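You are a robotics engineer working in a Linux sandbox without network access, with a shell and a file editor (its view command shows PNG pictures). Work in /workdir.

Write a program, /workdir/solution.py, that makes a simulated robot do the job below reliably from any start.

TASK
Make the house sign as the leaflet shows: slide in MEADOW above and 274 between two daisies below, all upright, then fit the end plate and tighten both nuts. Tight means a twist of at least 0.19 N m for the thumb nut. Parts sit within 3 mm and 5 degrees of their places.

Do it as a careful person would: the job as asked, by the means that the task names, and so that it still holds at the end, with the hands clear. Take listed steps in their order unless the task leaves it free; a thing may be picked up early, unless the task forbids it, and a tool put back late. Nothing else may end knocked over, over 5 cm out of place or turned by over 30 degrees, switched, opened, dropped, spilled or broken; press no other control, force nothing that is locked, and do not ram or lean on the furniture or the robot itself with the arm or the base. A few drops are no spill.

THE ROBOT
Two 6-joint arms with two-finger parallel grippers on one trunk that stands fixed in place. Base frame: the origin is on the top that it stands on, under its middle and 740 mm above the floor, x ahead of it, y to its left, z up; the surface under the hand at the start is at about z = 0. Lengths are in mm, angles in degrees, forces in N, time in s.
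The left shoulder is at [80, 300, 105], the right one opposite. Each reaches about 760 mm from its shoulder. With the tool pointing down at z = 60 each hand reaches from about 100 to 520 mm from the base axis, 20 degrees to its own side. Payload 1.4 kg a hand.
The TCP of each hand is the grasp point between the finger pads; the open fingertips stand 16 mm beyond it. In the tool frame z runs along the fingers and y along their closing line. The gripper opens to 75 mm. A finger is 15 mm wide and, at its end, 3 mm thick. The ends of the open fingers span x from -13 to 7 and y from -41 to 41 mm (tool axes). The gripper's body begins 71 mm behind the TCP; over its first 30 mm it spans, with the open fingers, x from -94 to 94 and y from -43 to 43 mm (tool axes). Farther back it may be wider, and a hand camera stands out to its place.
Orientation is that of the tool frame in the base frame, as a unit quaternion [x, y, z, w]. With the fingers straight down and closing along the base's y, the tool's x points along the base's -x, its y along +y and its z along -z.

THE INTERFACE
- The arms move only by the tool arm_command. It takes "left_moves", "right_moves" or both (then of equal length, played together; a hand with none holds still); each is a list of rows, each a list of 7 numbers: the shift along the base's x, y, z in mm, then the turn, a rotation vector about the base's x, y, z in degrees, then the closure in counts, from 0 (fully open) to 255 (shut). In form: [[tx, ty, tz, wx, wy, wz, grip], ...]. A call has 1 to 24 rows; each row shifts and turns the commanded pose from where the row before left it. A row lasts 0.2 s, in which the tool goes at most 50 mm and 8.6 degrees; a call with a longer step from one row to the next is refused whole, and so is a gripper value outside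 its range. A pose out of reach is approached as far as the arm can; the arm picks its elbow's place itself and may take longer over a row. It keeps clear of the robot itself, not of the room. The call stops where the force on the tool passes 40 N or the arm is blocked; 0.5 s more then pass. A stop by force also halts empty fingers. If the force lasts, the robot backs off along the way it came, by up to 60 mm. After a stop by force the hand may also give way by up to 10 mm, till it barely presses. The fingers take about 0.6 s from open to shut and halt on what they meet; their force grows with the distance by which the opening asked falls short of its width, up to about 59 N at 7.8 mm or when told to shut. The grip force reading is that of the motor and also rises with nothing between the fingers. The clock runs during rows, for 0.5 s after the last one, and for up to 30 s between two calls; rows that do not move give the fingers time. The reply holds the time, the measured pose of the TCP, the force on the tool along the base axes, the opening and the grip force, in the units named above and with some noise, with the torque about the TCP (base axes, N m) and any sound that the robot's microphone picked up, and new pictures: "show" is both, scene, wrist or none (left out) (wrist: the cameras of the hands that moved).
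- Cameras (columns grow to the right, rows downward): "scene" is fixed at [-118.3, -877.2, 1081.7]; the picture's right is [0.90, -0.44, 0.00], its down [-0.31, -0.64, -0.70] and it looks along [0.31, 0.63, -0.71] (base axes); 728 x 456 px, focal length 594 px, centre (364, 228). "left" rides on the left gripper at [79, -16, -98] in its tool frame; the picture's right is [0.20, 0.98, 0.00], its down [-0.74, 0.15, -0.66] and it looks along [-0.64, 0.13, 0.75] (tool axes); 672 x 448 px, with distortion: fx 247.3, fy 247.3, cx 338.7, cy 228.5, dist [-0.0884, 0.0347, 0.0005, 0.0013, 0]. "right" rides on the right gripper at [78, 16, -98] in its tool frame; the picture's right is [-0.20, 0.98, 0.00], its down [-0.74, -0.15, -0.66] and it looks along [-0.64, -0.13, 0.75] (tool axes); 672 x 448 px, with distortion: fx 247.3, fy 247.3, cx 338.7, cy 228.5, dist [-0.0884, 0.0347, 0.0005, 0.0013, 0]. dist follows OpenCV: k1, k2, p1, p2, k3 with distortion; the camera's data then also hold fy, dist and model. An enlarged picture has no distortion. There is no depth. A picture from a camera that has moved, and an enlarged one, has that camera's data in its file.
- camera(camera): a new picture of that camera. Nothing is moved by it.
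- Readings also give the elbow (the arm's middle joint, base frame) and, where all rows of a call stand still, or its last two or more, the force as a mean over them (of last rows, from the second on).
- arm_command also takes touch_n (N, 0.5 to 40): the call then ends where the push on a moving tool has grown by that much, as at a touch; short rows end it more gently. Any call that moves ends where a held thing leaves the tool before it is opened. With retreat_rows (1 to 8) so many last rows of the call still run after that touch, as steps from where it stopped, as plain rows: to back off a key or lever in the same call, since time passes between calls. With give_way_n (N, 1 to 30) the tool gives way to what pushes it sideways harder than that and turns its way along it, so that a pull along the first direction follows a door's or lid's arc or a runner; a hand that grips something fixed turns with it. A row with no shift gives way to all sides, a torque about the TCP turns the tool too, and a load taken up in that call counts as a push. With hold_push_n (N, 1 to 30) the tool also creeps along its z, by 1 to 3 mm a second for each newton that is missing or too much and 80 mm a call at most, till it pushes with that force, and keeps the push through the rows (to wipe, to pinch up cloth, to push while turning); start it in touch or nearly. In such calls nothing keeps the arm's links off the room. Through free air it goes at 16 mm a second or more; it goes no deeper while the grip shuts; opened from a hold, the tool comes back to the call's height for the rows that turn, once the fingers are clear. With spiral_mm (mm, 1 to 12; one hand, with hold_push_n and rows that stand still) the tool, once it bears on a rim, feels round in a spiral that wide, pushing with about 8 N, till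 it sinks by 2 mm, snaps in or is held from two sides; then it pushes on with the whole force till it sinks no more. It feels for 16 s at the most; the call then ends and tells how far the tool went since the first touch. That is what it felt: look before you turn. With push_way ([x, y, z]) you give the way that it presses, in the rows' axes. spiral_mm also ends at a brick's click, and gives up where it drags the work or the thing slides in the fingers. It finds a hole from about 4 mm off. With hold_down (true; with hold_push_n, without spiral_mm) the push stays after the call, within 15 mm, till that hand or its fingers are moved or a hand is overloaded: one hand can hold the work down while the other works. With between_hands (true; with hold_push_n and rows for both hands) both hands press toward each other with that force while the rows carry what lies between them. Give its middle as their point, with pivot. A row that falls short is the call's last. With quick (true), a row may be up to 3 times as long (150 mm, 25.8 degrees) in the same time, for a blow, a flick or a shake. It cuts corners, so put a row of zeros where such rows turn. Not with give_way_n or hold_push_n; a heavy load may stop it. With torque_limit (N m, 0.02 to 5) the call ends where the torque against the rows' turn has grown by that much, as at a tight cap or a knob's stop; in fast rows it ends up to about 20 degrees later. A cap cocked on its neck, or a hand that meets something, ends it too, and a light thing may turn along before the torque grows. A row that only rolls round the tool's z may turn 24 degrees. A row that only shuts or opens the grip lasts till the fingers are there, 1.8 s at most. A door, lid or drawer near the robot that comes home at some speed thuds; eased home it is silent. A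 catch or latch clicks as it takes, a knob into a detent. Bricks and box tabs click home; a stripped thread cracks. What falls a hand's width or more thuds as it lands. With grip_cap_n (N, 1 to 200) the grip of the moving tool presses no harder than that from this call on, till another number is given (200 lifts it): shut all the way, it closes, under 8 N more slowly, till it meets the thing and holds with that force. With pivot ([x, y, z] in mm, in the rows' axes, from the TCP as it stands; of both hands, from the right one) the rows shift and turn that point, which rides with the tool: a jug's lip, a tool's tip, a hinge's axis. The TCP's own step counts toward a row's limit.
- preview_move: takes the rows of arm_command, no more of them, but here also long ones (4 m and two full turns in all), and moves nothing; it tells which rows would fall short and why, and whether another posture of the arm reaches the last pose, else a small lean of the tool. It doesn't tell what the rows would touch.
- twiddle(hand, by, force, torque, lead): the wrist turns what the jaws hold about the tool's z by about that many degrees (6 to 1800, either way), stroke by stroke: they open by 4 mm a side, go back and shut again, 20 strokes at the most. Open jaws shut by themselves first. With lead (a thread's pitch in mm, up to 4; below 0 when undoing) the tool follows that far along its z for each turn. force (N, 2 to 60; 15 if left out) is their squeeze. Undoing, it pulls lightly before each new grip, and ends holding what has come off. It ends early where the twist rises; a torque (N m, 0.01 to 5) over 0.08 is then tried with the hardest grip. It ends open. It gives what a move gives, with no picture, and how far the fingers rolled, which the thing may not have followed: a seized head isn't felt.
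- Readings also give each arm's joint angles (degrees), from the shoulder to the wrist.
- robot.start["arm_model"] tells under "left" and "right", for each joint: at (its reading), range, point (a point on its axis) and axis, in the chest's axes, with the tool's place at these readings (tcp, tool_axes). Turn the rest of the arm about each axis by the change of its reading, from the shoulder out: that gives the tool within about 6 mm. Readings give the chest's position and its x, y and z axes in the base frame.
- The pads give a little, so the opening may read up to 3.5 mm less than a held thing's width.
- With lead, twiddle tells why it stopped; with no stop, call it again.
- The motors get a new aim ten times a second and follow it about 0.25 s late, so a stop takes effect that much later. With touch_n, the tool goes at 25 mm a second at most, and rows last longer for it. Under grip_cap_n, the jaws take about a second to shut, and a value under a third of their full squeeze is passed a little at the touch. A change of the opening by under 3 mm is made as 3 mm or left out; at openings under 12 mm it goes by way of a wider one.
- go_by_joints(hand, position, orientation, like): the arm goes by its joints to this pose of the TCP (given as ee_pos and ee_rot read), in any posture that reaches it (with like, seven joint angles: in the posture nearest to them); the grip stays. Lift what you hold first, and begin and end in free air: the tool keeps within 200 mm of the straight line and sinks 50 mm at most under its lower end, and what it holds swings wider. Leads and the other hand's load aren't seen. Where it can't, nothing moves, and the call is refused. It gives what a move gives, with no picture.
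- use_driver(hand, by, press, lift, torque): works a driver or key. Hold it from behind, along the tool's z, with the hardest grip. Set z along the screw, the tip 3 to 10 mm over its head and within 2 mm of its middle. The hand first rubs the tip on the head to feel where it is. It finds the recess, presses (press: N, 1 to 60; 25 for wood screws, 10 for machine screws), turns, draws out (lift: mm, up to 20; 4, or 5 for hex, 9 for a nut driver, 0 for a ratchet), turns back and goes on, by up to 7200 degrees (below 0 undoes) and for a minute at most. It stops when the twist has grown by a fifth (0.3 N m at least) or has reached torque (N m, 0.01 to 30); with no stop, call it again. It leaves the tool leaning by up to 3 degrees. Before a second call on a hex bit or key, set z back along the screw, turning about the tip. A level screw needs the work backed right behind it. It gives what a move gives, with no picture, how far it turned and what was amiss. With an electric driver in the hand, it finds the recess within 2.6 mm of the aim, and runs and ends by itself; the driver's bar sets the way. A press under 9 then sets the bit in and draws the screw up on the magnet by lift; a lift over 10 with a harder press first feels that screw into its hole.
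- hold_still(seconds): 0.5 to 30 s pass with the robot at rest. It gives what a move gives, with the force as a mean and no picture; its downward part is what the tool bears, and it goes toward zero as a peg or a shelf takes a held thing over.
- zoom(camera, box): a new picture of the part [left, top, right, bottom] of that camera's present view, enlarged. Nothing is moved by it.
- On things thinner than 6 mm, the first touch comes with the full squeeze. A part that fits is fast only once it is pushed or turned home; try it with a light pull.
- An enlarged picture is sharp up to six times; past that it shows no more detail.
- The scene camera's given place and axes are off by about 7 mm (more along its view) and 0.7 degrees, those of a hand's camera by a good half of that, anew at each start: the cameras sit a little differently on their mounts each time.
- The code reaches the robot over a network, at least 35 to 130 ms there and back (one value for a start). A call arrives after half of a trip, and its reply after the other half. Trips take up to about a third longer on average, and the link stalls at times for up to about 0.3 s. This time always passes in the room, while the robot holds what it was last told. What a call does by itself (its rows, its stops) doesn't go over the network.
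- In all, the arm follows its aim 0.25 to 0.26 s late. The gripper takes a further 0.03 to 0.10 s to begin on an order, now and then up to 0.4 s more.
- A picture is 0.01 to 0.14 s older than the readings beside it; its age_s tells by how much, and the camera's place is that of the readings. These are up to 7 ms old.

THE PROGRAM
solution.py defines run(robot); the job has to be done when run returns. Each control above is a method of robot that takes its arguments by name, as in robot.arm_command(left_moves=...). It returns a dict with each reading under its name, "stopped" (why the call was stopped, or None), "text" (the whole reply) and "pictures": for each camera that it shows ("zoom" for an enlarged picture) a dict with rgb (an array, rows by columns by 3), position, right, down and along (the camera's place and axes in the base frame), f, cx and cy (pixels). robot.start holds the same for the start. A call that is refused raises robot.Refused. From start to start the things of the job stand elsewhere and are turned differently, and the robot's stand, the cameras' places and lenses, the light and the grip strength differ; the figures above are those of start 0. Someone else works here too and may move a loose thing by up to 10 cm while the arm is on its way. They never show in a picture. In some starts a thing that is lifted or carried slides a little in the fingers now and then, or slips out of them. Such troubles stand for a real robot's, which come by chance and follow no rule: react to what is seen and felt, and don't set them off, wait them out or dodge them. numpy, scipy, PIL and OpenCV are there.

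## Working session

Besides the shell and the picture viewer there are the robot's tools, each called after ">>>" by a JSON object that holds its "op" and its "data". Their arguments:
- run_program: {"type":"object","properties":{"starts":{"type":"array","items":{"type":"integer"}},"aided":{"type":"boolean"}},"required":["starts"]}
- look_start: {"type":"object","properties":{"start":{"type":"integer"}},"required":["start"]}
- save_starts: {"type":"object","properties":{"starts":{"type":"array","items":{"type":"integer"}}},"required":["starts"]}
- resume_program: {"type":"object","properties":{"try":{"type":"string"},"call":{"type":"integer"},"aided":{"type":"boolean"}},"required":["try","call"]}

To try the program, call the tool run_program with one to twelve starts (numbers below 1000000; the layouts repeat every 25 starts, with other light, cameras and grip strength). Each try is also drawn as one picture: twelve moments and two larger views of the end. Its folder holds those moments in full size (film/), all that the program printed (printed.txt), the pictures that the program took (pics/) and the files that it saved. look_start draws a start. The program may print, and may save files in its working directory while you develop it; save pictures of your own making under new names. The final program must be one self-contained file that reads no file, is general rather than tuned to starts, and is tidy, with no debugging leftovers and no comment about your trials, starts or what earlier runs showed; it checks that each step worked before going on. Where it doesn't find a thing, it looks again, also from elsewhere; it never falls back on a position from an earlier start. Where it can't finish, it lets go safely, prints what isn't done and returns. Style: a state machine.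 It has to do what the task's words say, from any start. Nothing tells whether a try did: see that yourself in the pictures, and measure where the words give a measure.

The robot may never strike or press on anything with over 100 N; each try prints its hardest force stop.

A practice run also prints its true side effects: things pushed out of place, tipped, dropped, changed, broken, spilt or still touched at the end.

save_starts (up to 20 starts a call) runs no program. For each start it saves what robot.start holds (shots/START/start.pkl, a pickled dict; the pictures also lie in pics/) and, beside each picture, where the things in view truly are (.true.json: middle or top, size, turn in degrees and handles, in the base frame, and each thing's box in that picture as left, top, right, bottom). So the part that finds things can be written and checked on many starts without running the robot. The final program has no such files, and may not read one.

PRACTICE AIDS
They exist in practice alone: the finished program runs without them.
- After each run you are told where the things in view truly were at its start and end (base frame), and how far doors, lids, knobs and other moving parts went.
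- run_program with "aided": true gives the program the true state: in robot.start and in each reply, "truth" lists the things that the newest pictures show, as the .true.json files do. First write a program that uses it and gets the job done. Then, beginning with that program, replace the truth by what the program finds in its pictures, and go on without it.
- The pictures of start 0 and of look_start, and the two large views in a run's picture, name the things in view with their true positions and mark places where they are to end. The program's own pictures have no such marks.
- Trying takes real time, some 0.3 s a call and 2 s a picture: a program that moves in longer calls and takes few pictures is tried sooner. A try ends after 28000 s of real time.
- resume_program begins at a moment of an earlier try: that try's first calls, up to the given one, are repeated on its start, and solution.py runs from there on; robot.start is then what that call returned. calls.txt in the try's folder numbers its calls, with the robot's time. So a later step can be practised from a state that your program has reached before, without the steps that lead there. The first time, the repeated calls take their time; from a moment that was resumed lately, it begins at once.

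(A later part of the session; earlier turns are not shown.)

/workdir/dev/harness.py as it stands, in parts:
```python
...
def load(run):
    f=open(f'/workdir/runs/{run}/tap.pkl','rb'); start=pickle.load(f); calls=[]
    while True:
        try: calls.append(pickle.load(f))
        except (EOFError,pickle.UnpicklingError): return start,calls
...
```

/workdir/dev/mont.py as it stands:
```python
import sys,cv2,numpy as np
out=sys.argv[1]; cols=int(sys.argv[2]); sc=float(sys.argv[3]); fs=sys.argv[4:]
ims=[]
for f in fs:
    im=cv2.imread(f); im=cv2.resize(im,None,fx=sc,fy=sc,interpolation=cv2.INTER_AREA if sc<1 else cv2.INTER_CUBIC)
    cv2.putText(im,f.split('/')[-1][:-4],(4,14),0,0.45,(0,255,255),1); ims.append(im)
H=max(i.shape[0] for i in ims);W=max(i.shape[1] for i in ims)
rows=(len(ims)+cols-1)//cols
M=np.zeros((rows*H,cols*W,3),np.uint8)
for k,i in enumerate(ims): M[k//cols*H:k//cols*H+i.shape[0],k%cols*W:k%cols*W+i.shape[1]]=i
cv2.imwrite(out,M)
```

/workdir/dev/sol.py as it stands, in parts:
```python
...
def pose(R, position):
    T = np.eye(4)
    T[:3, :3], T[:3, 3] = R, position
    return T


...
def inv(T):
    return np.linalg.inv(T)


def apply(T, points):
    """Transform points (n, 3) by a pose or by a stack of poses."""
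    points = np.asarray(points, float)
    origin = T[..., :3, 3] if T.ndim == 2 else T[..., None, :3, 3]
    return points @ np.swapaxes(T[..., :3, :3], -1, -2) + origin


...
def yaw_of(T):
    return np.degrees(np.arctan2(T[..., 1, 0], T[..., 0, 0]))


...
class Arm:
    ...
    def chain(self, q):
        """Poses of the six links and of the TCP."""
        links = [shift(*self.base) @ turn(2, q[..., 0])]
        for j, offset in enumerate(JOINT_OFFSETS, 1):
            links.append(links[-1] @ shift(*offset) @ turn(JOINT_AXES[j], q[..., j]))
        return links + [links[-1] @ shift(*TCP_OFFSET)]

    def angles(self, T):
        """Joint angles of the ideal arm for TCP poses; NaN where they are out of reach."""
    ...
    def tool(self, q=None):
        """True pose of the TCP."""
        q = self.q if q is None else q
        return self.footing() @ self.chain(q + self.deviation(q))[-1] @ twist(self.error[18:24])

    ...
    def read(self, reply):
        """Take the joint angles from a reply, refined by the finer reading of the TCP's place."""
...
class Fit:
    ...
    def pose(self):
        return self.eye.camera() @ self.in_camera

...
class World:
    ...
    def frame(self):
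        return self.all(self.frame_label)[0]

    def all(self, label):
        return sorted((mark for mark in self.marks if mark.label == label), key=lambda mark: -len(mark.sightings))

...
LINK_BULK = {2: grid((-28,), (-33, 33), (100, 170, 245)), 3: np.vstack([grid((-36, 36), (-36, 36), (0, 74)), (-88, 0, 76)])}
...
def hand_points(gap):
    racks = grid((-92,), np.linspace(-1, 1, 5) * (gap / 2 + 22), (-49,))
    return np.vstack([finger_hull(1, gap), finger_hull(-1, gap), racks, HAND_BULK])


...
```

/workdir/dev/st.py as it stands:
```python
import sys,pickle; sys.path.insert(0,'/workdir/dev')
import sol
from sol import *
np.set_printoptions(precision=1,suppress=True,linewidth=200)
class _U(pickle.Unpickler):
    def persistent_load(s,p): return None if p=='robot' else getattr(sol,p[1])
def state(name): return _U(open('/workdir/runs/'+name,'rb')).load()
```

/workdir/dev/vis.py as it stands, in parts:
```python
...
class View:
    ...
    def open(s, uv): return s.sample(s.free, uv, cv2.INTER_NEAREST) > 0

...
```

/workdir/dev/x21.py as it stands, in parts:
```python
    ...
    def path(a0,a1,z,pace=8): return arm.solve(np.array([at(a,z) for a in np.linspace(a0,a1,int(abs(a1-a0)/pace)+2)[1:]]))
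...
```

```bash
cd /workdir/dev; cat > /tmp/a1.py <<'E'
import sys; sys.path.insert(0,'/workdir/dev')
from st import *
import harness
run=sys.argv[1]; a,b=int(sys.argv[2]),int(sys.argv[3])
job=state(run+'/state_45.pkl'); W=job.world; F=W.frame.pose
print('frame',F[:3,3],yaw_of(F),[ (m.label,m.pose[:2,3]) for m in W.marks])
start,calls=harness.load(run)
for i,(n,k,r) in enumerate(calls):
    if isinstance(r,tuple) or 'left_ee_pos' not in r: continue
    for arm in W.arms:
        before=arm.q; arm.read(r)
        if a<=i+1<=b and arm.name+'_moves' in k:
            T=arm.chain(before)[-1]; Ts=[T]
            for row in k[arm.name+'_moves']:
                T=pose(Rotation.from_rotvec(row[3:6],degrees=True).as_matrix()@T[:3,:3],T[:3,3]+row[:3]); Ts.append(T)
            q=np.vstack([arm.angles(np.array(Ts)),arm.q]); q=q[~np.isnan(q).any(1)]
            links=arm.links(q); P=np.concatenate([apply(links[-1],hand_points(arm.gap))]+[apply(links[kk],bb) for kk,bb in LINK_BULK.items()],-2)
            L=apply(inv(F),P.reshape(-1,3)).reshape(P.shape); over=(np.abs(L[...,:2])<(170,90)).all(-1)
            z=np.where(over,L[...,2],999); j=np.unravel_index(z.argmin(),z.shape)
            print(i+1,arm.name,len(Ts)-1,arm.tool()[:3,3],arm.q,'gap',arm.gap,'min over frame %.0f'%z.min(),(hand_points(arm.gap)[j[1]] if j[1]<len(hand_points(0)) else 'link') if z.min()<999 else '', r[arm.name+'_wrist_force'])
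E
python /tmp/a1.py 050_start112 425 504 | cut -c1-200
```

```text
frame [403.5 135.1   0. ] 84.28688912879855 [('frame', array([403.5, 135.1])), ('M', array([215.7,  77.6])), ('daisy', array([221.2, -22.3])), ('D', array([356.4, -98.7])), ('W', array([130.4, -49. ])
425 right 3 [ 743.8 -266.3   47.7] [   6.9   67.6   37.4   34.1    2.8 -113.1] gap 74.6 min over frame 999  [0.5, 0.3, -0.9]
426 right 3 [ 745.3 -265.    57.9] [   7.    67.4   36.1   34.9    2.9 -113.2] gap 74.6 min over frame 999  [0.7, -0.2, 0.0]
427 right 3 [ 744.3 -266.4   53.9] [   6.9   66.9   38.    33.6    2.9 -113.2] gap 74.6 min over frame 999  [1.3, 0.7, 0.7]
428 right 5 [ 757.3 -270.3   48.3] [   6.4   68.2   39.9   26.2    2.8 -114. ] gap 74.6 min over frame 999  [-2.8, -0.3, 2.5]
429 right 22 [684.5 -94.1  39.3] [ 25.9  62.1  52.3  23.5  18.  -98.9] gap 74.6 min over frame 130 [ -84.   40. -225.] [-0.1, -3.1, 1.9]
430 right 6 [683.5 -94.3  85.9] [ 25.9  61.1  43.   34.8  18.  -98.9] gap 74.6 min over frame 130 [ -84.   40. -225.] [-3.3, -2.8, -1.2]
431 right 17 [ 639.5 -142.7   72.9] [ 12.9  56.6  40.4  46.1 -10.2  -7.2] gap 57.6 min over frame 179 [ -84.   40. -225.] [-1.7, -1.5, -1.3]
433 right 1 [ 639.3 -143.    73.2] [ 12.9  56.4  40.8  45.9 -10.3  -7.2] gap 67.8 min over frame 999  [2.1, 0.1, 0.6]
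434 right 19 [ 737.2 -234.1  101.7] [  11.    63.6   36.2   35.7    8.5 -108.5] gap 67.8 min over frame 195 [  -4.   40. -165.] [3.9, 0.8, -0.7]
435 right 1 [ 737.  -235.1   99.5] [  10.9   63.9   35.7   36.2    8.5 -108.7] gap 74.6 min over frame 999  [-1.5, 0.3, -0.1]
437 right 4 [ 728.2 -220.6  103.1] [   9.9   61.6   36.3   39.9   -1.6 -105.7] gap 74.6 min over frame 999  [2.3, 1.1, -0.1]
439 right 5 [ 740.1 -249.8   57.2] [   6.8   64.8   40.2   33.1   -3.7 -107.8] gap 74.6 min over frame 999  [1.7, 0.8, -0.3]
440 right 5 [ 752.9 -252.    48.5] [   6.5   65.1   45.3   22.8   -3.9 -108.3] gap 74.6 min over frame 999  [-2.5, 0.4, 1.7]
441 right 22 [678.9 -91.8  40.3] [ 25.6  58.1  60.4  16.4  14.5 -94.2] gap 74.6 min over frame 135 [ -84.   40. -225.] [-2.7, -3.9, 2.6]
442 right 6 [677.4 -92.3  87.8] [ 25.6  55.9  53.1  27.   14.6 -94.3] gap 74.6 min over frame 999  [0.3, -0.7, -0.3]
443 right 6 [ 599.1 -128.9   73.2] [  21.6   47.4   56.5   55.2   -0.2 -100.6] gap 0.0 min over frame 999  [3.3, 1.6, 0.3]
445 right 7 [ 731.9 -225.4  101.5] [  10.5   61.7   37.8   36.9    2.6 -106.1] gap 0.0 min over frame 999  [-0.4, -0.2, 0.4]
446 right 1 [ 732.4 -226.8   97.5] [  10.4   62.5   37.    37.4    2.7 -106.1] gap 74.9 min over frame 999  [-2.7, 0.7, 0.6]
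448 right 4 [ 746.8 -226.7   99.9] [  9.9  67.3  28.6  37.2   1.2 -99.3] gap 74.9 min over frame 999  [3.3, 0.6, 1.2]
450 right 5 [ 754.9 -259.1   54.1] [   6.7   69.1   34.8   30.2   -0.9 -101.4] gap 74.9 min over frame 999  [2.8, 1.0, 0.3]
451 right 3 [ 756.  -257.6   50.9] [   6.8   70.2   33.3   30.7   -0.9 -101. ] gap 74.9 min over frame 999  [-6.5, -0.2, -1.3]
452 right 3 [ 755.9 -256.8   55.1] [   6.8   68.9   35.5   29.1   -1.1 -101.3] gap 74.9 min over frame 999  [-2.7, 0.5, -0.3]
453 right 5 [ 767.  -263.5   51.1] [   6.2   69.4   38.7   21.2   -1.3 -101.6] gap 74.6 min over frame 999  [-2.8, -0.4, 2.8]
454 right 13 [ 732.  -156.6   50.6] [ 17.6  63.6  51.3  13.6   9.2 -94.6] gap 74.6 min over frame 999  [3.2, 0.2, 2.4]
455 right 5 [ 732.1 -158.8   88.3] [ 17.5  62.7  43.9  22.8   9.5 -94.7] gap 74.9 min over frame 999  [-3.7, -0.8, -1.0]
456 right 24 [ 636.3 -103.2   68.1] [21.3 56.2 43.8 42.2 18.2 33.5] gap 0.0 min over frame 154 [ -84.   40. -225.] [0.6, 0.2, -0.2]
457 right 12 [ 655.6 -158.8   72.4] [ 15.4  52.2  51.7  45.5  23.1 101. ] gap 0.0 min over frame 999  [-2.0, -1.0, -0.7]
459 right 3 [ 661.9 -182.4   75.4] [ 13.3  49.   58.8  38.9  23.5 104.6] gap 0.0 min over frame 999  [2.7, 1.3, -0.2]
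461 right 5 [ 688.6 -186.5   28.3] [ 12.3  59.5  49.5  38.2  23.  103.8] gap 0.0 min over frame 999  [0.1, 0.0, 0.5]
462 right 3 [ 692.5 -186.    29.3] [ 12.3  59.8  49.4  37.   23.  103.7] gap 0.0 min over frame 999  [-1.5, -0.6, -0.3]
463 right 5 [ 713.1 -183.5   21.5] [ 12.1  63.4  47.   31.5  23.  103.8] gap 0.0 min over frame 999  [0.1, -0.1, 1.0]
464 right 13 [ 597.5 -178.1   12.8] [ 15.9  36.7  98.7   7.4  25.6 108. ] gap 0.0 min over frame 999  [3.9, 1.2, 1.7]
465 right 5 [ 598.2 -179.3   64.6] [ 15.8  32.1  93.   18.4  25.6 108.1] gap 0.0 min over frame 999  [-0.5, -1.6, -1.1]
466 right 24 [ 564.5 -211.9   64.6] [ 20.8  48.6  58.   56.1  26.5 -41.2] gap 0.0 min over frame 999  [1.8, 1.9, -0.1]
467 right 13 [ 598.6 -183.    67.1] [  23.3   57.1   44.3   70.9   26.8 -112.7] gap 0.0 min over frame 999  [-4.0, -1.1, -0.4]
468 right 1 [ 598.4 -183.    67.8] [  23.3   57.    44.3   70.9   26.9 -112.7] gap 71.0 min over frame 999  [0.3, -0.3, -0.1]
470 right 1 [ 598.4 -183.    67.6] [  23.3   57.1   44.1   71.1   26.9 -112.9] gap 74.9 min over frame 999  [-1.1, -1.2, -1.3]
471 right 24 [ 603.2 -174.6   69.5] [18.4 56.9 38.  60.1 27.6 33.5] gap 0.0 min over frame 999  [-1.1, -0.2, -0.7]
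472 right 13 [ 675.4 -162.    82.5] [ 16.   54.1  49.1  42.9  28.  106.9] gap 0.0 min over frame 999  [1.0, 1.2, -0.4]
474 right 5 [ 689.  -177.2   40.7] [ 13.9  56.8  54.1  33.3  26.2 104.2] gap 0.0 min over frame 999  [0.5, 0.8, 0.9]
475 right 3 [ 687.3 -175.5   31.2] [ 14.1  57.5  54.4  33.2  26.2 104.4] gap 0.0 min over frame 999  [-0.1, 0.5, 0.7]
476 right 5 [ 704.  -177.6   20.9] [ 13.5  59.6  55.5  25.5  25.8 103.8] gap 0.0 min over frame 999  [0.0, 1.3, 1.9]
477 right 14 [ 615.  -107.    12.4] [ 24.5  45.9  82.3  18.2  34.3 115.3] gap 0.0 min over frame 129 [  -4.  -40. -225.] [4.2, 0.1, 1.4]
478 right 5 [ 615.5 -108.    63.6] [ 24.4  42.2  76.5  28.3  34.3 115.4] gap 0.0 min over frame 129 [  -4.  -40. -225.] [0.2, 0.3, -0.9]
479 right 22 [ 601.5 -132.    67.9] [ 12.2  49.4  53.9  44.8 -23.7 -24.3] gap 0.0 min over frame 80 [  97.  -32. -118.] [-0.1, 0.4, -0.8]
480 right 1 [ 601.2 -132.1   67.6] [ 12.2  49.5  53.8  45.  -23.8 -24.6] gap 58.2 min over frame 999  [-2.8, -0.5, -0.2]
482 right 1 [ 601.9 -132.3   68.1] [ 12.1  49.4  54.   44.7 -23.8 -24.6] gap 68.5 min over frame 999  [0.6, 0.1, 0.6]
483 right 17 [ 670.2 -151.2   73.3] [  18.6   62.2   33.6   55.2    4.7 -101. ] gap 0.0 min over frame 117 [ 14.  43. -71.] [0.4, 1.4, 0.5]
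485 right 5 [ 683.4 -175.6   39.1] [  15.8   61.    44.7   43.8    3.3 -103.7] gap 0.0 min over frame 999  [-0.1, -0.3, 0.9]
486 right 3 [ 682.3 -174.3   34.9] [  15.8   61.2   44.9   43.8    3.  -103.5] gap 0.0 min over frame 999  [-5.8, -1.9, -0.1]
487 right 3 [ 682.9 -174.9   33. ] [  15.8   61.9   43.8   44.5    3.1 -103.6] gap 0.0 min over frame 999  [-1.5, -0.9, -0.7]
488 right 3 [ 683.  -174.9   32.8] [  15.8   61.7   44.3   44.     3.1 -103.6] gap 0.0 min over frame 999  [0.2, -0.3, 0.3]
489 right 3 [ 683.1 -174.3   32.7] [  15.9   62.    43.8   44.3    3.3 -103.4] gap 0.0 min over frame 999  [-1.9, -0.1, -0.2]
490 right 6 [ 698.4 -179.4   22.9] [  15.1   62.4   48.    35.4    3.2 -104. ] gap 0.0 min over frame 999  [-1.4, -0.1, 3.0]
491 right 24 [599.3   8.7  21.7] [ 37.6  62.1  48.3  38.8  17.8 -84.3] gap 0.0 min over frame 24 [-94.  43. -71.] [-2.4, -3.9, 2.5]
492 right 6 [599.4   8.1  62.1] [ 37.6  62.3  38.5  48.7  18.  -84.4] gap 0.0 min over frame 60 [ -94.   43. -110.] [1.5, 0.2, -0.5]
493 right 14 [589.1  -7.8  79.9] [ 25.3  60.4  31.3  52.1 -15.5 -13.7] gap 0.0 min over frame 100 [ -94.   43. -110.] [0.0, 1.8, -0.2]
494 right 1 [589.   -8.5  79.1] [ 25.3  60.1  32.1  51.7 -15.5 -13.4] gap 57.6 min over frame 999  [1.2, 2.3, -0.4]
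496 right 5 [607.  -10.9  42.6] [ 24.5  65.2  30.7  47.6 -15.  -12.8] gap 57.6 min over frame 999  [0.2, 1.0, 0.6]
497 right 3 [605.3  -8.8  32.8] [ 24.7  64.6  33.9  45.2 -15.1 -12.9] gap 57.6 min over frame 999  [-2.9, -1.7, -0.2]
498 right 3 [605.5 -10.8  18. ] [ 24.5  63.8  38.9  41.2 -15.1 -12.7] gap 57.6 min over frame 999  [-0.8, 0.8, -0.3]
499 right 1 [606.5  -9.4  17.4] [ 24.6  64.6  37.4  41.8 -15.1 -12.8] gap 40.6 min over frame 999  [-1.8, -0.8, 0.9]
500 right 2 [602.5 -10.9  23.9] [ 24.6  67.4  29.6  48.9 -15.1 -12.8] gap 40.6 min over frame 999  [4.8, 2.2, 0.6]
501 right 13 [230.8  38.2  65.9] [ 67.8   4.6 120.4  24.4  22.6  33.2] gap 40.6 min over frame 50 [ 6.5 20.3 16. ] [0.4, -0.8, -1.8]
503 right 3 [231.8  42.2  54.3] [ 68.1   5.5 123.   19.3  23.1  33.1] gap 40.6 min over frame 999  [-0.1, -0.2, 0.5]
504 right 4 [236.4  45.9  48.4] [ 67.9   6.2 124.7  15.   23.6  32.5] gap 40.6 min over frame 999  [-1.4, -0.4, 4.4]
```

```bash
cd /workdir/dev; cat >> /tmp/a1.py <<'E'
            if len(sys.argv)>4:
                for qq in q: print('     ',arm.tool(qq)[:3,3],qq,apply(arm.tool(qq),hand_points(arm.gap))[:,2].min().round())
E
python /tmp/a1.py 050_start112 499 501 v | cut -c1-200; python mont.py /tmp/m1.png 2 1.0 ../runs/050_start112/pics/495_zoom.png ../runs/050_start112/pics/502_zoom.png ../runs/050_start112/pics/484_zoom.png ../runs/050_start112/pics/481_zoom.png
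```

```text
frame [403.5 135.1   0. ] 84.28688912879855 [('frame', array([403.5, 135.1])), ('M', array([215.7,  77.6])), ('daisy', array([221.2, -22.3])), ('D', array([356.4, -98.7])), ('W', array([130.4, -49. ])
499 right 1 [606.5  -9.4  17.4] [ 24.6  64.6  37.4  41.8 -15.1 -12.8] gap 40.6 min over frame 999  [-1.8, -0.8, 0.9]
      [605.5 -10.8  18. ] [ 24.5  63.8  38.9  41.2 -15.1 -12.7] 2.0
      [605.5 -10.8  18. ] [ 24.5  63.8  38.9  41.2 -15.1 -12.7] 2.0
      [606.5  -9.4  17.4] [ 24.6  64.6  37.4  41.8 -15.1 -12.8] 1.0
500 right 2 [602.5 -10.9  23.9] [ 24.6  67.4  29.6  48.9 -15.1 -12.8] gap 40.6 min over frame 999  [4.8, 2.2, 0.6]
      [606.5  -9.4  17.4] [ 24.6  64.6  37.4  41.8 -15.1 -12.8] 1.0
      [606.   -9.1  25.7] [ 24.6  65.3  34.   44.8 -15.1 -12.9] 9.0
      [606.   -9.2  36.7] [ 24.6  66.5  29.2  48.4 -15.1 -12.9] 20.0
      [602.5 -10.9  23.9] [ 24.6  67.4  29.6  48.9 -15.1 -12.8] 7.0
501 right 13 [230.8  38.2  65.9] [ 67.8   4.6 120.4  24.4  22.6  33.2] gap 40.6 min over frame 50 [ 6.5 20.3 16. ] [0.4, -0.8, -1.8]
      [602.5 -10.9  23.9] [ 24.6  67.4  29.6  48.9 -15.1 -12.8] 7.0
      [573.   16.9  38.1] [ 28.8  61.2  38.1  46.8 -11.5  -8.2] 21.0
      [542.   39.5  48.6] [32.7 55.4 46.4 44.6 -8.2 -3.9] 32.0
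      [508.3  57.8  57.8] [36.6 49.8 54.4 42.5 -4.8  0.2] 41.0
      [472.5  71.6  65.6] [40.5 44.  62.7 40.3 -1.4  4.5] 49.0
      [435.6  80.7  71.8] [44.5 38.4 70.8 38.2  1.9  8.8] 55.0
      [398.2  85.   76.4] [48.4 32.6 79.1 35.9  5.3 13. ] 59.0
      [361.   84.6  79. ] [52.3 26.9 87.3 33.7  8.7 17.3] 62.0
      [324.7  79.6  79.7] [56.2 21.2 95.5 31.4 12.  21.5] 63.0
      [290.1  70.3  78.3] [ 60.1  15.5 103.9  29.1  15.4  25.7] 62.0
      [257.7  57.1  74.9] [ 64.1   9.8 112.   26.9  18.8  29.9] 58.0
      [239.6  47.5  71.8] [ 66.4   6.4 116.9  25.6  20.8  32.4] 55.0
      [231.4  42.6  70.1] [ 67.5   4.8 119.3  24.9  21.8  33.7] 53.0
      [228.1  40.5  69.2] [ 68.    4.1 120.3  24.6  22.1  34.1] 52.0
      [230.8  38.2  65.9] [ 67.8   4.6 120.4  24.4  22.6  33.2] 49.0[ WARN:0@0.006] global loadsave.cpp:275 findDecoder imread_('../runs/050_start112/pics/495_zoom.png'): can't open/read file: check file path/integrity
Traceback (most recent call last):
  File "/workdir/dev/mont.py", line 5, in <module>
    im=cv2.imread(f); im=cv2.resize(im,None,fx=sc,fy=sc,interpolation=cv2.INTER_AREA if sc<1 else cv2.INTER_CUBIC)
                         ~~~~~~~~~~^^^^^^^^^^^^^^^^^^^^^^^^^^^^^^^^^^^^^^^^^^^^^^^^^^^^^^^^^^^^^^^^^^^^^^^^^^^^^^^
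cv2.error: OpenCV(4.12.0) /io/opencv/modules/imgproc/src/resize.cpp:4208: error: (-215:Assertion failed) !ssize.empty() in function 'resize'
```

View /tmp/m1.png

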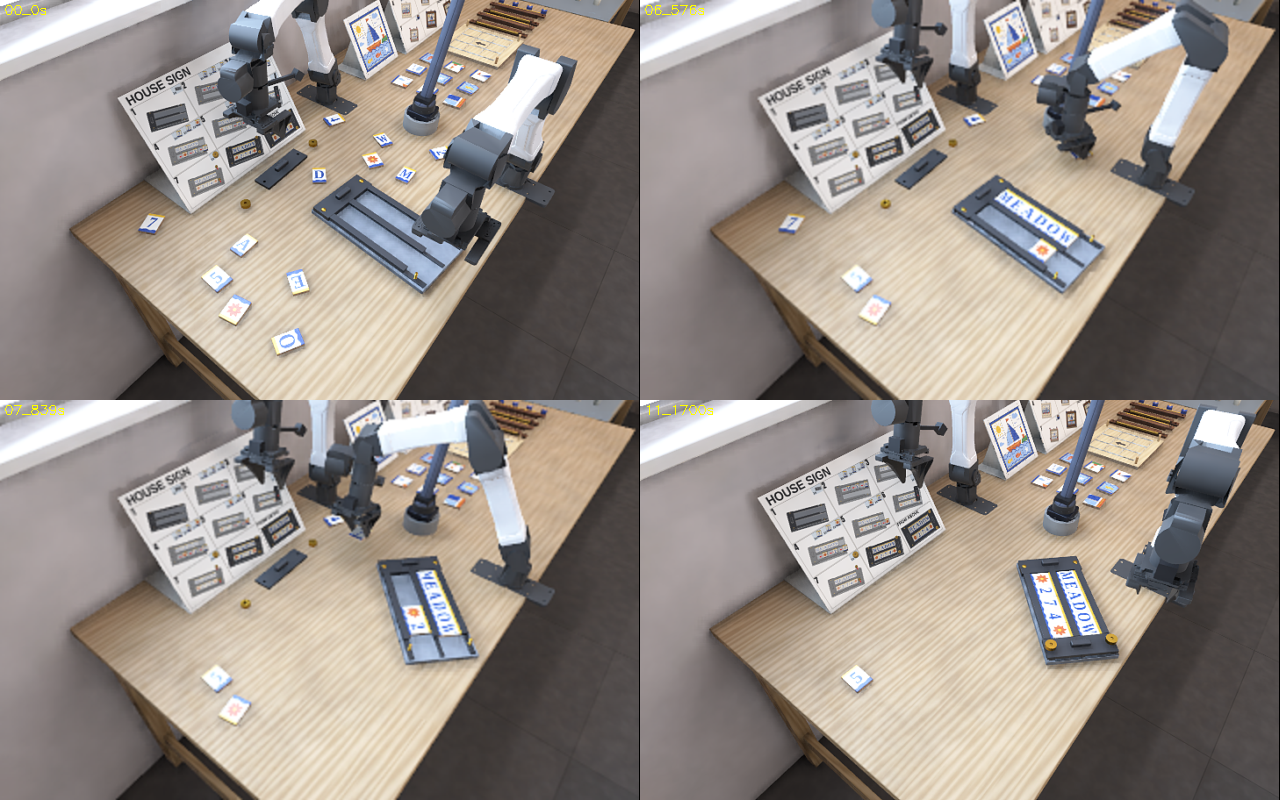

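```bash
cd /workdir; cat > /tmp/s3.py <<'E'
import glob,re
rows=[]
for f in sorted(glob.glob('runs/0[345]*/log.txt')):
    if int(f[5:8])<35: continue
    L=open(f).read().split('\n')
    for i,l in enumerate(L):
        if l.startswith('pressed'):
            lean=l.split()[-1]
            t=[x for x in L[max(0,i-14):i] if x.startswith('touch') and lean in x]
            g=[x for x in L[max(0,i-14):i] if x.startswith('grip')]
            if not t: continue
            w=t[-1].replace('[',' ').replace(']',' ').split()
            num=lambda s:[float(x) for x in re.findall(r'-?\d+\.?\d*',s)]
            p=num(l); d=num(L[i+1]) if L[i+1].startswith('dragged') else [99]*7
            lab=[x for x in L[max(0,i-3):i] if x.startswith('-- drag')][-1].split()[2]
            rows.append((float(w[5]),f[5:8]+f[14:-8],lab,w[1][0],int(float(w[2])),float(w[4]),float(w[6]),num(g[-1])[-3:-1],p[0:2],p[3:7],d[:4],'SLIP' if d[2]<-2.5 else 'ok'))
for r in sorted(rows):
    if r[0]>22: print(*r)
E
python /tmp/s3.py; grep -n "def finger_hull" -B12 -A14 src/*.py | cut -c1-170
```

```text
23.86 03962 daisy l 0 -21.84 -108.87 [651.7, 64.1] [-74.3, 29.8] [7.1, -3.7, 1.2, 2.61] [12.4, -5.0, 2.9, 4.13] ok
24.3 046136 4 r 0 21.42 -110.61 [628.8, -55.5] [-74.5, -29.2] [6.2, 4.4, 3.6, 2.48] [13.4, 6.0, 2.5, 3.74] ok
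27.3 050237 7 r 0 18.86 -105.19 [663.0, -138.9] [-59.8, -5.1] [12.2, 2.7, 1.8, 4.55] [20.1, 4.1, 2.4, 6.27] ok
27.57 050112 daisy l 0 -26.18 99.7 [668.9, 64.1] [-143.6, 70.6] [15.9, -4.4, 1.8, 4.83] [24.0, -10.8, 2.1, 7.4] ok
27.64 04285 7 l 0 37.59 -113.31 [547.0, 726.7] [-86.1, -50.9] [8.1, 7.9, 4.8, 3.21] [12.5, 11.7, 5.0, 4.74] ok
28.44 03535 7 l 0 48.36 -90.04 [547.2, 726.9] [-168.8, -62.6] [-0.9, 1.8, 2.3, 0.7] [7.4, 7.1, 2.1, 2.31] ok
28.49 048160 7 l 0 58.59 -90.69 [552.9, 726.2] [-210.8, -62.8] [4.3, 7.0, 0.5, 2.61] [10.7, 10.4, 0.8, 4.01] ok
28.83 03862 7 r 0 18.16 -107.66 [669.4, -128.6] [-79.0, 61.4] [7.0, 4.2, 2.3, 2.88] [12.0, -0.2, 2.5, 3.52] ok
30.24 04160 7 l 0 32.03 85.56 [538.2, 726.7] [-58.9, -11.5] [5.3, 5.5, 2.0, 2.46] [11.6, 7.5, 1.9, 3.67] ok
31.75 03545 4 r 0 29.95 -105.62 [644.0, 5.5] [-86.6, -49.9] [6.6, 3.8, 11.6, 2.91] [15.1, 8.8, 11.9, 4.94] ok
33.28 050137 O l 0 -20.24 85.96 [710.2, 145.0] [-93.8, 34.6] [11.6, -1.5, -0.3, 3.73] [19.5, -4.9, -0.4, 6.13] ok
33.65 050112 7 r 0 7.84 -112.92 [704.4, -186.5] [-102.8, 194.5] [12.2, 3.1, 2.5, 4.58] [15.9, -3.9, 1.3, 5.45] ok
33.72 048145 4 r 0 34.86 -94.85 [650.2, 4.6] [-88.4, -46.7] [8.0, 3.9, 7.7, 3.2] [17.1, 8.0, 9.1, 5.53] ok
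34.0 04170 4 r 0 31.07 -98.47 [643.3, 3.3] [-34.3, -20.6] [5.2, 4.4, 9.4, 2.79] [14.4, 8.9, 10.1, 4.95] ok
34.8 050137 O l 0 -6.54 -101.48 [729.6, 145.0] [-39.7, 4.6] [12.0, -3.1, 0.4, 4.22] [16.0, -4.7, 1.2, 5.24] ok
36.66 050112 O l 0 -14.41 -109.41 [734.0, 148.5] [-116.2, 29.9] [9.4, -0.6, -0.6, 3.43] [17.6, -3.3, 1.0, 6.21] ok
36.72 048162 7 r 0 5.65 -114.42 [720.5, -194.4] [-96.6, 71.1] [5.4, 1.9, 3.6, 2.27] [9.6, -2.3, -2.8, 2.85] SLIP
36.81 050187 daisy l 0 -28.3 100.88 [705.3, 47.3] [-130.4, 50.8] [12.2, -6.1, 0.2, 4.51] [19.8, -8.3, 1.2, 6.09] ok
37.45 050237 O l 0 -18.83 82.87 [719.7, 151.2] [-176.2, 36.9] [14.6, -3.9, 0.2, 4.66] [22.0, -5.1, -0.8, 6.05] ok
37.64 050237 daisy l 0 -8.33 -80.82 [697.7, 55.6] [-166.5, 68.4] [11.4, -3.2, -1.2, 3.73] [21.5, -9.0, -0.2, 6.19] ok
38.4 04170 A l 0 8.73 -97.95 [622.3, 606.4] [-100.0, -3.0] [4.7, 2.5, 2.6, 2.55] [10.0, 4.8, 1.5, 3.37] ok
38.51 048145 A l 0 7.52 -97.12 [625.0, 606.0] [-77.4, -20.1] [3.2, 3.2, 3.0, 1.82] [11.0, 5.3, 1.9, 3.68] ok
39.12 03545 A l 0 24.59 -41.18 [620.4, 607.4] [-76.3, -24.2] [3.7, 2.7, 4.5, 1.63] [9.7, 3.2, 3.5, 2.98] ok
39.37 03562 O l 0 -19.57 99.27 [745.2, 140.4] [-56.5, 20.1] [3.7, -0.5, 3.8, 1.39] [8.8, -2.2, 4.4, 2.55] ok
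39.84 04187 O l 0 -20.67 99.06 [745.0, 140.0] [-58.3, 14.2] [5.7, -2.9, 3.1, 2.2] [12.6, -3.9, 3.8, 3.77] ok
39.89 050237 O l 0 -6.3 -100.75 [742.6, 139.8] [-136.2, 32.2] [12.2, -3.2, -0.8, 4.53] [15.1, -2.3, -5.5, 4.74] SLIP
39.91 050187 O l 0 -20.01 99.92 [745.6, 144.7] [-136.4, 31.5] [13.1, -3.1, 0.7, 5.02] [17.3, -4.6, 1.2, 6.03] ok
39.91 050187 O l 0 -9.48 -102.88 [744.8, 140.6] [-59.2, 9.9] [12.3, -3.8, 2.3, 4.84] [14.7, -3.6, -3.6, 5.2] SLIP
40.02 050137 O l 0 -16.31 103.12 [749.4, 141.1] [-59.2, 9.7] [11.4, -3.7, 2.9, 4.26] [18.4, -5.7, 3.6, 6.37] ok
40.06 050212 O l 0 -20.41 98.94 [746.0, 140.9] [-58.4, 13.9] [10.0, -1.8, 4.0, 3.88] [16.7, -3.6, -3.3, 5.21] SLIP
40.17 050112 O l 0 -21.12 97.87 [746.2, 140.5] [-58.2, 14.6] [11.8, -2.7, 2.8, 4.54] [17.0, -3.9, 3.8, 6.12] ok
40.41 050212 O l 0 -4.69 -93.99 [744.5, 138.6] [-137.1, 28.4] [12.3, -3.3, -0.1, 4.36] [14.8, -3.8, -8.5, 4.41] SLIP
40.56 050212 O l 0 -8.8 -103.85 [750.2, 141.6] [-57.7, 55.4] [11.7, -1.7, 1.9, 4.36] [13.5, -8.6, -5.2, 4.84] SLIP
40.69 048162 7 r 0 22.08 -96.89 [732.0, -200.7] [-103.6, 194.1] [3.8, 4.0, 2.1, 2.25] [5.7, -0.7, -5.7, 1.59] SLIP
40.77 03962 7 r 0 -16.93 76.43 [712.3, -184.7] [-98.5, 17.2] [3.9, 1.3, 0.4, 2.0] [13.6, 0.6, 0.3, 3.47] ok
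40.88 050112 daisy l 0 -27.75 71.82 [701.4, 46.0] [-177.0, 93.1] [15.0, -4.2, 1.2, 5.16] [17.9, -9.8, -5.5, 5.35] SLIP
40.93 050237 daisy l 0 -13.82 -98.33 [719.4, 45.3] [-158.9, 19.0] [9.8, -3.9, -1.6, 3.63] [16.4, -3.7, -7.1, 5.16] SLIP
41.07 048162 O l 0 -21.49 95.72 [748.8, 143.1] [-135.5, 35.0] [6.7, -2.7, 3.5, 2.46] [14.3, -3.4, 3.5, 4.22] ok
41.12 050237 O l 0 -20.19 95.32 [743.2, 142.2] [-58.4, 13.7] [11.2, -2.3, 1.5, 3.92] [15.4, -2.8, -4.5, 5.1] SLIP
41.44 050212 O l 0 -18.77 85.1 [734.6, 126.2] [-139.9, -5.5] [10.5, -4.2, -0.4, 4.1] [15.6, -3.2, -7.0, 4.77] SLIP
41.72 04187 daisy l 0 -28.2 100.08 [721.5, 34.9] [-116.3, 29.4] [4.8, -4.9, 1.2, 2.37] [10.8, -4.5, 3.0, 3.37] ok
41.8 050237 daisy l 0 -26.0 -97.05 [711.4, 51.0] [-137.9, 115.7] [9.3, -2.1, -0.3, 3.84] [12.9, -5.2, -6.4, 4.48] SLIP
43.07 050112 7 r 0 -23.61 73.08 [716.7, -188.3] [-119.9, 5.5] [11.8, 2.9, 2.2, 4.22] [16.6, 2.7, -6.5, 5.1] SLIP
43.24 050212 O l 0 -21.39 83.37 [741.6, 123.4] [-62.7, 125.2] [12.6, -2.0, 0.9, 4.54] [12.6, -14.1, -5.5, 5.17] SLIP
43.5 050237 daisy l 0 -25.06 86.91 [717.2, 45.1] [-144.9, 67.8] [9.9, -5.0, -0.1, 3.67] [13.6, -6.1, -6.0, 4.63] SLIP
43.57 050212 O l 0 -19.7 -86.98 [734.9, 123.1] [-199.0, 19.8] [11.5, -4.3, -1.2, 4.35] [16.6, -2.9, -7.1, 4.7] SLIP
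44.21 050212 O l 0 -20.93 97.02 [759.8, 137.7] [-131.0, -151.1] [9.6, -4.8, 2.0, 3.68] [16.1, 8.7, -3.9, 5.03] SLIP
44.38 050212 O l 0 -3.01 -95.16 [761.5, 137.1] [-125.1, -129.5] [9.7, -5.0, -1.1, 3.7] [17.4, 8.4, -7.1, 5.0] SLIP
45.05 050112 7 r 75 1.68 -120.0 [728.0, -304.7] [-73.9, 185.8] [9.3, 3.2, 4.2, 4.15] [10.1, -7.0, -4.5, 3.62] SLIP
45.26 050112 7 r 0 -25.58 71.83 [717.1, -190.6] [-92.5, 76.5] [10.9, 4.5, 0.0, 4.21] [14.6, -1.6, -8.2, 4.79] SLIP
45.72 050237 daisy l 0 -27.19 72.26 [716.9, 41.5] [-106.7, 119.3] [13.3, -2.7, 0.3, 4.8] [13.9, -11.7, -6.0, 4.64] SLIP
45.9 050112 7 r 75 10.43 -108.07 [726.9, -291.6] [-79.5, 183.5] [8.0, 4.5, 2.2, 4.34] [13.2, -19.4, -5.8, 5.83] SLIP
46.2 04187 7 r 75 1.39 -112.81 [725.1, -305.3] [-65.6, 167.6] [4.6, -0.1, 3.4, 2.51] [3.1, -8.9, -6.5, 2.64] SLIP
46.29 03862 7 r 75 7.82 -107.87 [725.6, -306.2] [-71.1, 186.9] [2.4, 0.7, 3.4, 1.27] [0.3, 2.2, -5.2, 0.61] SLIP
46.77 050137 7 r 75 1.82 -108.36 [730.7, -304.0] [-74.3, 185.7] [9.1, 2.7, 2.6, 3.99] [13.3, -26.1, -6.2, 5.63] SLIP
46.78 03962 7 r 75 1.63 -115.87 [725.6, -306.2] [-73.7, 185.9] [3.9, 3.1, 4.5, 2.19] [2.9, -2.7, -4.8, 1.5] SLIP
47.41 048162 7 r 75 -2.06 -117.55 [728.3, -304.5] [-92.8, 199.5] [6.2, 1.0, 16.7, 4.58] [3.6, -3.8, -3.4, 2.19] SLIP
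47.47 048162 7 r 75 2.67 -112.2 [727.6, -302.0] [-69.4, 166.1] [4.8, 0.3, 3.7, 2.33] [4.7, -5.6, -4.9, 1.92] SLIP
47.47 049162 7 r 75 2.67 -112.2 [727.6, -302.0] [-69.4, 166.1] [10.4, 1.4, 2.3, 4.06] [11.8, -5.0, 1.1, 4.81] ok
47.47 050237 7 r 75 -1.58 -116.61 [723.3, -304.1] [-85.9, 180.6] [9.7, 1.7, 4.0, 4.59] [12.1, -4.8, 2.8, 5.33] ok
47.88 03862 7 r 75 10.12 -102.44 [725.3, -305.6] [-70.7, 165.5] [3.6, 1.3, 3.8, 2.03] [5.8, -9.7, -6.0, 1.97] SLIP
47.93 050112 daisy l 0 -31.77 98.11 [744.4, 24.5] [-181.6, 83.8] [8.3, -2.4, 0.2, 3.23] [12.2, -6.7, -6.3, 4.71] SLIP
48.02 050237 daisy l 0 -31.05 97.75 [739.6, 25.9] [-110.2, 86.3] [9.3, -4.0, -1.0, 3.54] [12.6, -7.5, -6.0, 4.23] SLIP
48.35 04187 7 r 75 13.9 -96.05 [724.9, -270.4] [-99.5, 196.2] [1.0, 1.8, -3.2, 0.73] [-2.3, -0.0, -15.0, 0.21] SLIP
48.36 050187 7 r 75 5.02 -109.18 [725.9, -303.9] [-84.6, 181.2] [9.4, 2.4, 2.1, 3.88] [12.8, -4.6, -0.7, 5.17] ok
48.62 050212 O l 0 -5.06 -71.63 [758.7, 128.7] [-98.8, -15.5] [9.2, -2.9, -0.2, 3.6] [14.9, -1.2, -6.2, 4.93] SLIP
50.05 050112 7 r 75 6.77 -104.16 [738.1, -291.3] [-40.6, 112.9] [7.3, 1.0, 4.9, 3.99] [12.7, -5.3, 4.2, 5.52] ok
50.55 03962 7 r 75 11.67 -98.66 [731.3, -271.1] [-30.4, 95.3] [3.4, 1.3, 1.7, 1.64] [8.1, -5.6, 1.3, 3.1] ok
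50.89 050112 daisy l 0 -29.13 84.69 [742.9, 20.6] [-161.5, 117.9] [8.5, -0.9, -0.3, 3.2] [11.4, -7.2, -7.4, 4.68] SLIP
51.44 050237 daisy l 0 -14.07 -78.58 [738.8, 22.5] [-103.9, 93.8] [8.5, -1.5, -0.4, 3.13] [13.3, -7.8, -6.3, 3.99] SLIP
53.18 048162 7 r 75 5.08 -102.05 [733.5, -290.8] [-37.2, 114.1] [4.3, 1.0, 1.3, 1.71] [8.0, -4.2, 0.5, 2.86] ok
54.41 04187 7 r 75 -18.78 53.24 [725.0, -268.4] [-107.4, 192.0] [3.3, 2.1, 1.3, 1.91] [9.7, -3.1, -1.0, 3.61] ok
55.44 050187 daisy l 0 -10.54 -89.78 [760.3, 14.2] [-127.4, 58.1] [7.1, -1.9, -0.7, 3.45] [9.8, -5.2, -6.5, 3.93] SLIP
55.48 04187 daisy l 0 -10.62 -90.24 [760.3, 12.7] [-127.3, 58.3] [4.4, -0.9, 0.4, 1.86] [4.8, -2.8, -4.5, 2.27] SLIP
55.61 03862 daisy l 0 -10.25 -89.86 [759.4, 13.5] [-133.7, 41.5] [3.3, -0.9, 1.3, 1.5] [5.8, -2.1, 2.6, 2.87] ok
55.64 050112 daisy l 0 -12.25 -89.89 [761.5, 12.7] [-188.8, 65.9] [6.8, -3.4, -1.0, 3.26] [11.9, -4.9, -5.9, 4.74] SLIP
55.66 03962 daisy l 0 -9.97 -90.18 [761.1, 14.0] [-127.9, 56.9] [3.3, -0.7, 1.6, 1.67] [7.7, -4.4, 3.0, 3.28] ok
55.74 050237 daisy l 0 -11.52 -89.34 [759.2, 15.4] [-132.7, 44.5] [6.9, -2.4, -1.0, 3.35] [9.6, -1.4, -5.9, 4.02] SLIP
55.82 050187 daisy l 0 -34.54 89.46 [759.3, 11.2] [-119.8, 106.1] [6.3, -1.7, -1.4, 2.92] [8.4, -6.2, -8.1, 3.52] SLIP
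55.83 03862 daisy l 0 -32.59 89.35 [760.8, 13.9] [-180.4, 86.4] [2.6, -0.3, 2.7, 1.1] [8.7, -1.8, 8.8, 4.38] ok
58.04 03862 7 r 75 -13.07 43.77 [727.5, -306.0] [-78.6, 205.5] [4.8, 1.6, 5.2, 2.45] [10.9, -13.6, 1.4, 3.75] ok
src/c_shapes.py-139-                       for z, shown in ((FLOOR, NEAR_SIDE), (RAIL_TOP - 0.9, FAR_SIDE))]
src/c_shapes.py-140-        if side:
src/c_shapes.py-141-            stud = stud_shape(STUD_X, side * STUD_Y, RAIL_TOP + closed * PLATE_THICK + 2)
src/c_shapes.py-142-            boxes += [*stud.boxes, box(-138, -124, side * 60, side * 75, 0, 31)]
src/c_shapes.py-143-            groups += stud.groups
src/c_shapes.py-144-    if closed:
src/c_shapes.py-145-        plate, place = plate_shape(), np.r_[STUD_X, 0, RAIL_TOP, [0] * 6]
src/c_shapes.py-146-        boxes += list(plate.boxes + place[:3])
src/c_shapes.py-147-        groups += [(plate.groups[0][0] + place, FAR_SIDE, 0)]
src/c_shapes.py-148-    return Shape(boxes, groups)
src/c_shapes.py-149-
src/c_shapes.py-150-
src/c_shapes.py:151:def finger_hull(side, gap):
src/c_shapes.py-152-    """Corners of one finger in the tool frame."""
src/c_shapes.py-153-    sections = ((TIP, -3, 6.5, 3), (0, -13, 7, 5.5), (-20, -28, 7, 12), (-40, -42, 8, 20), (-60, -60, 10, 27))
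src/c_shapes.py-154-    return np.array([(x, side * (gap / 2 + y), z) for z, back, front, thick in sections
src/c_shapes.py-155-                     for x in (back, front) for y in (0, thick)], float)
src/c_shapes.py-156-
src/c_shapes.py-157-
src/c_shapes.py-158-# Painted strokes on each tile: a width, then the points of a line.
src/c_shapes.py-159-GLYPHS = {
src/c_shapes.py-160-    "M": ((1.5, -11, 15.5, -10, -13.5), (3.5, -8, 15, -1.5, -9.5), (1.5, -1.5, -9.5, 7, 16), (4.5, 8.5, 14, 8.5, -12)),
src/c_shapes.py-161-    "E": ((5.5, -6, 14, -6, -11), (2, -11, 14.5, 8, 14.5, 8.5, 10), (2.5, -5, 1.5, 5, 1.5), (2, -11, -12, 9, -12, 10, -7)),
src/c_shapes.py-162-    "A": ((2, -9, -11, -11.5, -13, -1, 16), (5.5, 0.5, 13.5, 8.5, -11.5), (2, -6, -2, 5, -3)),
src/c_shapes.py-163-    "D": ((5.5, -7, 13, -7, -10.5), (2, -11, 14.5, 1, 14.5), (4, 3, 14, 8, 10, 9.5, 0.5, 8, -7, 4, -11), (1.5, -11, -12, 1, -12)),
src/c_shapes.py-164-    "O": ((5, -7.5, 11, -9.5, 7, -9.5, -4, -7.5, -8), (5, 6.5, 12, 9.5, 6, 9.5, -2, 7.5, -8),
src/c_shapes.py-165-          (2, -7, 13, -1, 14.5, 3, 14.5, 7, 13), (2, -7, -10, -1, -12.7, 1, -12.7, 7, -10)),
```

```bash
cd /workdir; ls shots/12 shots/12/pics 2>/dev/null; python - <<'E'
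import json,glob
f=glob.glob('/workdir/shots/12/**/*scene*.true.json',recursive=True)[0]
d=json.load(open(f)); print(type(d)); 
for t in (d if isinstance(d,list) else d.get('things',d)): print(str(t)[:200])
E
cat dev/x51.py; ls runs/050_start212/*.pkl; cat src/a_math.py | sed -n 1,107p
```

```text
shots/12:
pics
start.pkl

shots/12/pics:
000_left.json
000_left.png
000_left.true.json
000_right.json
000_right.png
000_right.true.json
000_scene.json
000_scene.png
000_scene.true.json
<class 'dict'>
{'name': 'slate sign frame', 'centre': [401.0, 136.0, 19.0], 'size': [320.0, 160.0, 38.0], 'yaw': 84.0, 'tilt': 0, 'foot_top_z': [0.0, 38.0], 'box': [372, 188, 505, 339]}
{'name': 'letter m tile', 'centre': [213.0, 79.0, 4.0], 'size': [35.0, 55.0, 8.0], 'yaw': 95.0, 'tilt': 0, 'foot_top_z': [0.0, 8.0], 'box': [468, 177, 493, 202]}
{'name': 'letter e tile', 'centre': [632.0, 69.0, 4.0], 'size': [35.0, 55.0, 8.0], 'yaw': -33.0, 'tilt': 0, 'foot_top_z': [0.0, 8.0], 'box': [342, 302, 366, 333]}
{'name': 'letter a tile', 'centre': [633.0, -87.0, 4.0], 'size': [35.0, 55.0, 8.0], 'yaw': 91.0, 'tilt': 0, 'foot_top_z': [0.0, 8.0], 'box': [284, 256, 314, 285]}
{'name': 'letter d tile', 'centre': [352.0, -97.0, 4.0], 'size': [35.0, 55.0, 8.0], 'yaw': 130.0, 'tilt': 0, 'foot_top_z': [0.0, 8.0], 'box': [375, 175, 390, 196]}
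{'name': 'letter o tile', 'centre': [742.0, 140.0, 4.0], 'size': [35.0, 55.0, 8.0], 'yaw': -119.0, 'tilt': 0, 'foot_top_z': [0.0, 8.0], 'box': [325, 370, 358, 399]}
{'name': 'letter w tile', 'centre': [128.0, -47.0, 4.0], 'size': [35.0, 55.0, 8.0], 'yaw': 152.0, 'tilt': 0, 'foot_top_z': [0.0, 8.0], 'box': [447, 129, 470, 151]}
{'name': 'daisy tile', 'centre': [757.0, 14.0, 4.0], 'size': [42.0, 55.0, 8.0], 'yaw': -79.0, 'tilt': 0, 'foot_top_z': [0.0, 8.0], 'box': [272, 328, 306, 364]}
{'name': 'number two tile', 'centre': [79.0, 110.0, 4.0], 'size': [42.0, 55.0, 8.0], 'yaw': 56.0, 'tilt': 0, 'foot_top_z': [0.0, 8.0], 'box': [510, 151, 539, 171]}
{'name': 'number seven tile', 'centre': [722.0, -302.0, 4.0], 'size': [42.0, 55.0, 8.0], 'yaw': 116.0, 'tilt': 0, 'foot_top_z': [0.0, 8.0], 'box': [186, 226, 215, 252]}
{'name': 'number four tile', 'centre': [138.0, -210.0, 4.0], 'size': [42.0, 55.0, 8.0], 'yaw': 65.0, 'tilt': 0, 'foot_top_z': [0.0, 8.0], 'box': [391, 100, 417, 119]}
{'name': 'daisy tile', 'centre': [218.0, -20.0, 4.0], 'size': [42.0, 55.0, 8.0], 'yaw': 147.0, 'tilt': 0, 'foot_top_z': [0.0, 8.0], 'box': [432, 156, 457, 180]}
{'name': 'end plate', 'centre': [390.0, -192.0, 10.0], 'size': [50.0, 156.0, 20.0], 'yaw': -89.0, 'tilt': 0, 'foot_top_z': [0.0, 20.0], 'box': [311, 147, 371, 201]}
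{'name': 'thumb nut', 'centre': [543.0, -172.0, 7.0], 'size': [25.0, 25.0, 13.0], 'yaw': -128.0, 'tilt': 0, 'foot_top_z': [0.0, 13.0], 'box': [295, 213, 306, 225]}
{'name': 'thumb nut', 'centre': [263.0, -190.0, 7.0], 'size': [25.0, 25.0, 13.0], 'yaw': 142.0, 'tilt': 0, 'foot_top_z': [0.0, 13.0], 'box': [373, 136, 383, 146]}
{'name': 'leaflet', 'centre': [433.0, -348.0, 133.0], 'size': [420.0, 193.0, 265.0], 'yaw': 179.0, 'tilt': 0, 'foot_top_z': [0.0, 265.0], 'box': [156, 18, 370, 228]}
def experiment(job):
    Job.grasp=lambda self: self.finish
    job.run(job.choose)
runs/050_start212/state_44.pkl
runs/050_start212/tap.pkl
"""Assemble the house sign: MEADOW above, daisy-2-7-4-daisy below, end plate, two thumb nuts.

Lengths are in mm and angles in degrees; poses are 4x4 matrices. A thing's own frame has its origin
in the middle of its underside and z upward. The job runs as a state machine (class Job).
"""
import collections
import contextlib
import copy
import functools
import itertools

import cv2
import numpy as np
from scipy import ndimage
from scipy.spatial.transform import Rotation

X, Y, Z = np.eye(3)


class Setback(Exception):
    """A step did not work; the state machine recovers and tries again."""


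class Blocked(Setback):
    """A pose is of no use: the arm can't get there, or its camera can't see from there."""


class Resisted(Setback):
    """A turn has ended at its torque limit."""


# ---------------------------------------------------------------- poses

def turn(axis, degrees):
    """Rotation about the x (0), y (1) or z (2) axis; takes arrays of angles."""
    angle = np.radians(degrees)
    T = np.tile(np.eye(4), np.shape(angle) + (1, 1))
    i, j = (axis + 1) % 3, (axis + 2) % 3
    T[..., i, i] = T[..., j, j] = np.cos(angle)
    T[..., j, i] = np.sin(angle)
    T[..., i, j] = -np.sin(angle)
    return T


def shift(x=0.0, y=0.0, z=0.0):
    offset = np.stack(np.broadcast_arrays(x, y, z), -1)
    T = np.tile(np.eye(4), offset.shape[:-1] + (1, 1))
    T[..., :3, 3] = offset
    return T


def pose(R, position):
    T = np.eye(4)
    T[:3, :3], T[:3, 3] = R, position
    return T


def flat(x, y, yaw, z=0.0):
    return shift(x, y, z) @ turn(2, yaw)


def inv(T):
    return np.linalg.inv(T)


def apply(T, points):
    """Transform points (n, 3) by a pose or by a stack of poses."""
    points = np.asarray(points, float)
    origin = T[..., :3, 3] if T.ndim == 2 else T[..., None, :3, 3]
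    return points @ np.swapaxes(T[..., :3, :3], -1, -2) + origin


def twist(x):
    return pose(Rotation.from_rotvec(x[3:], degrees=True).as_matrix(), x[:3])


def untwist(T):
    return np.r_[T[:3, 3], Rotation.from_matrix(T[:3, :3]).as_rotvec(degrees=True)]


def yaw_of(T):
    return np.degrees(np.arctan2(T[..., 1, 0], T[..., 0, 0]))


def tilt_of(T):
    return np.degrees(np.arccos(np.clip(T[..., 2, 2], -1, 1)))


def levelled(T):
    return flat(T[0, 3], T[1, 3], yaw_of(T), T[2, 3])


def wrap(degrees, period=360):
    return (degrees + period / 2) % period - period / 2


def length(v):
    return np.linalg.norm(v, axis=-1)


def apart(A, B):
    """Distance in plan between two poses."""
    return length(A[..., :2, 3] - B[..., :2, 3])


def grid(*axes):
    return np.array(list(itertools.product(*axes)), float)
```

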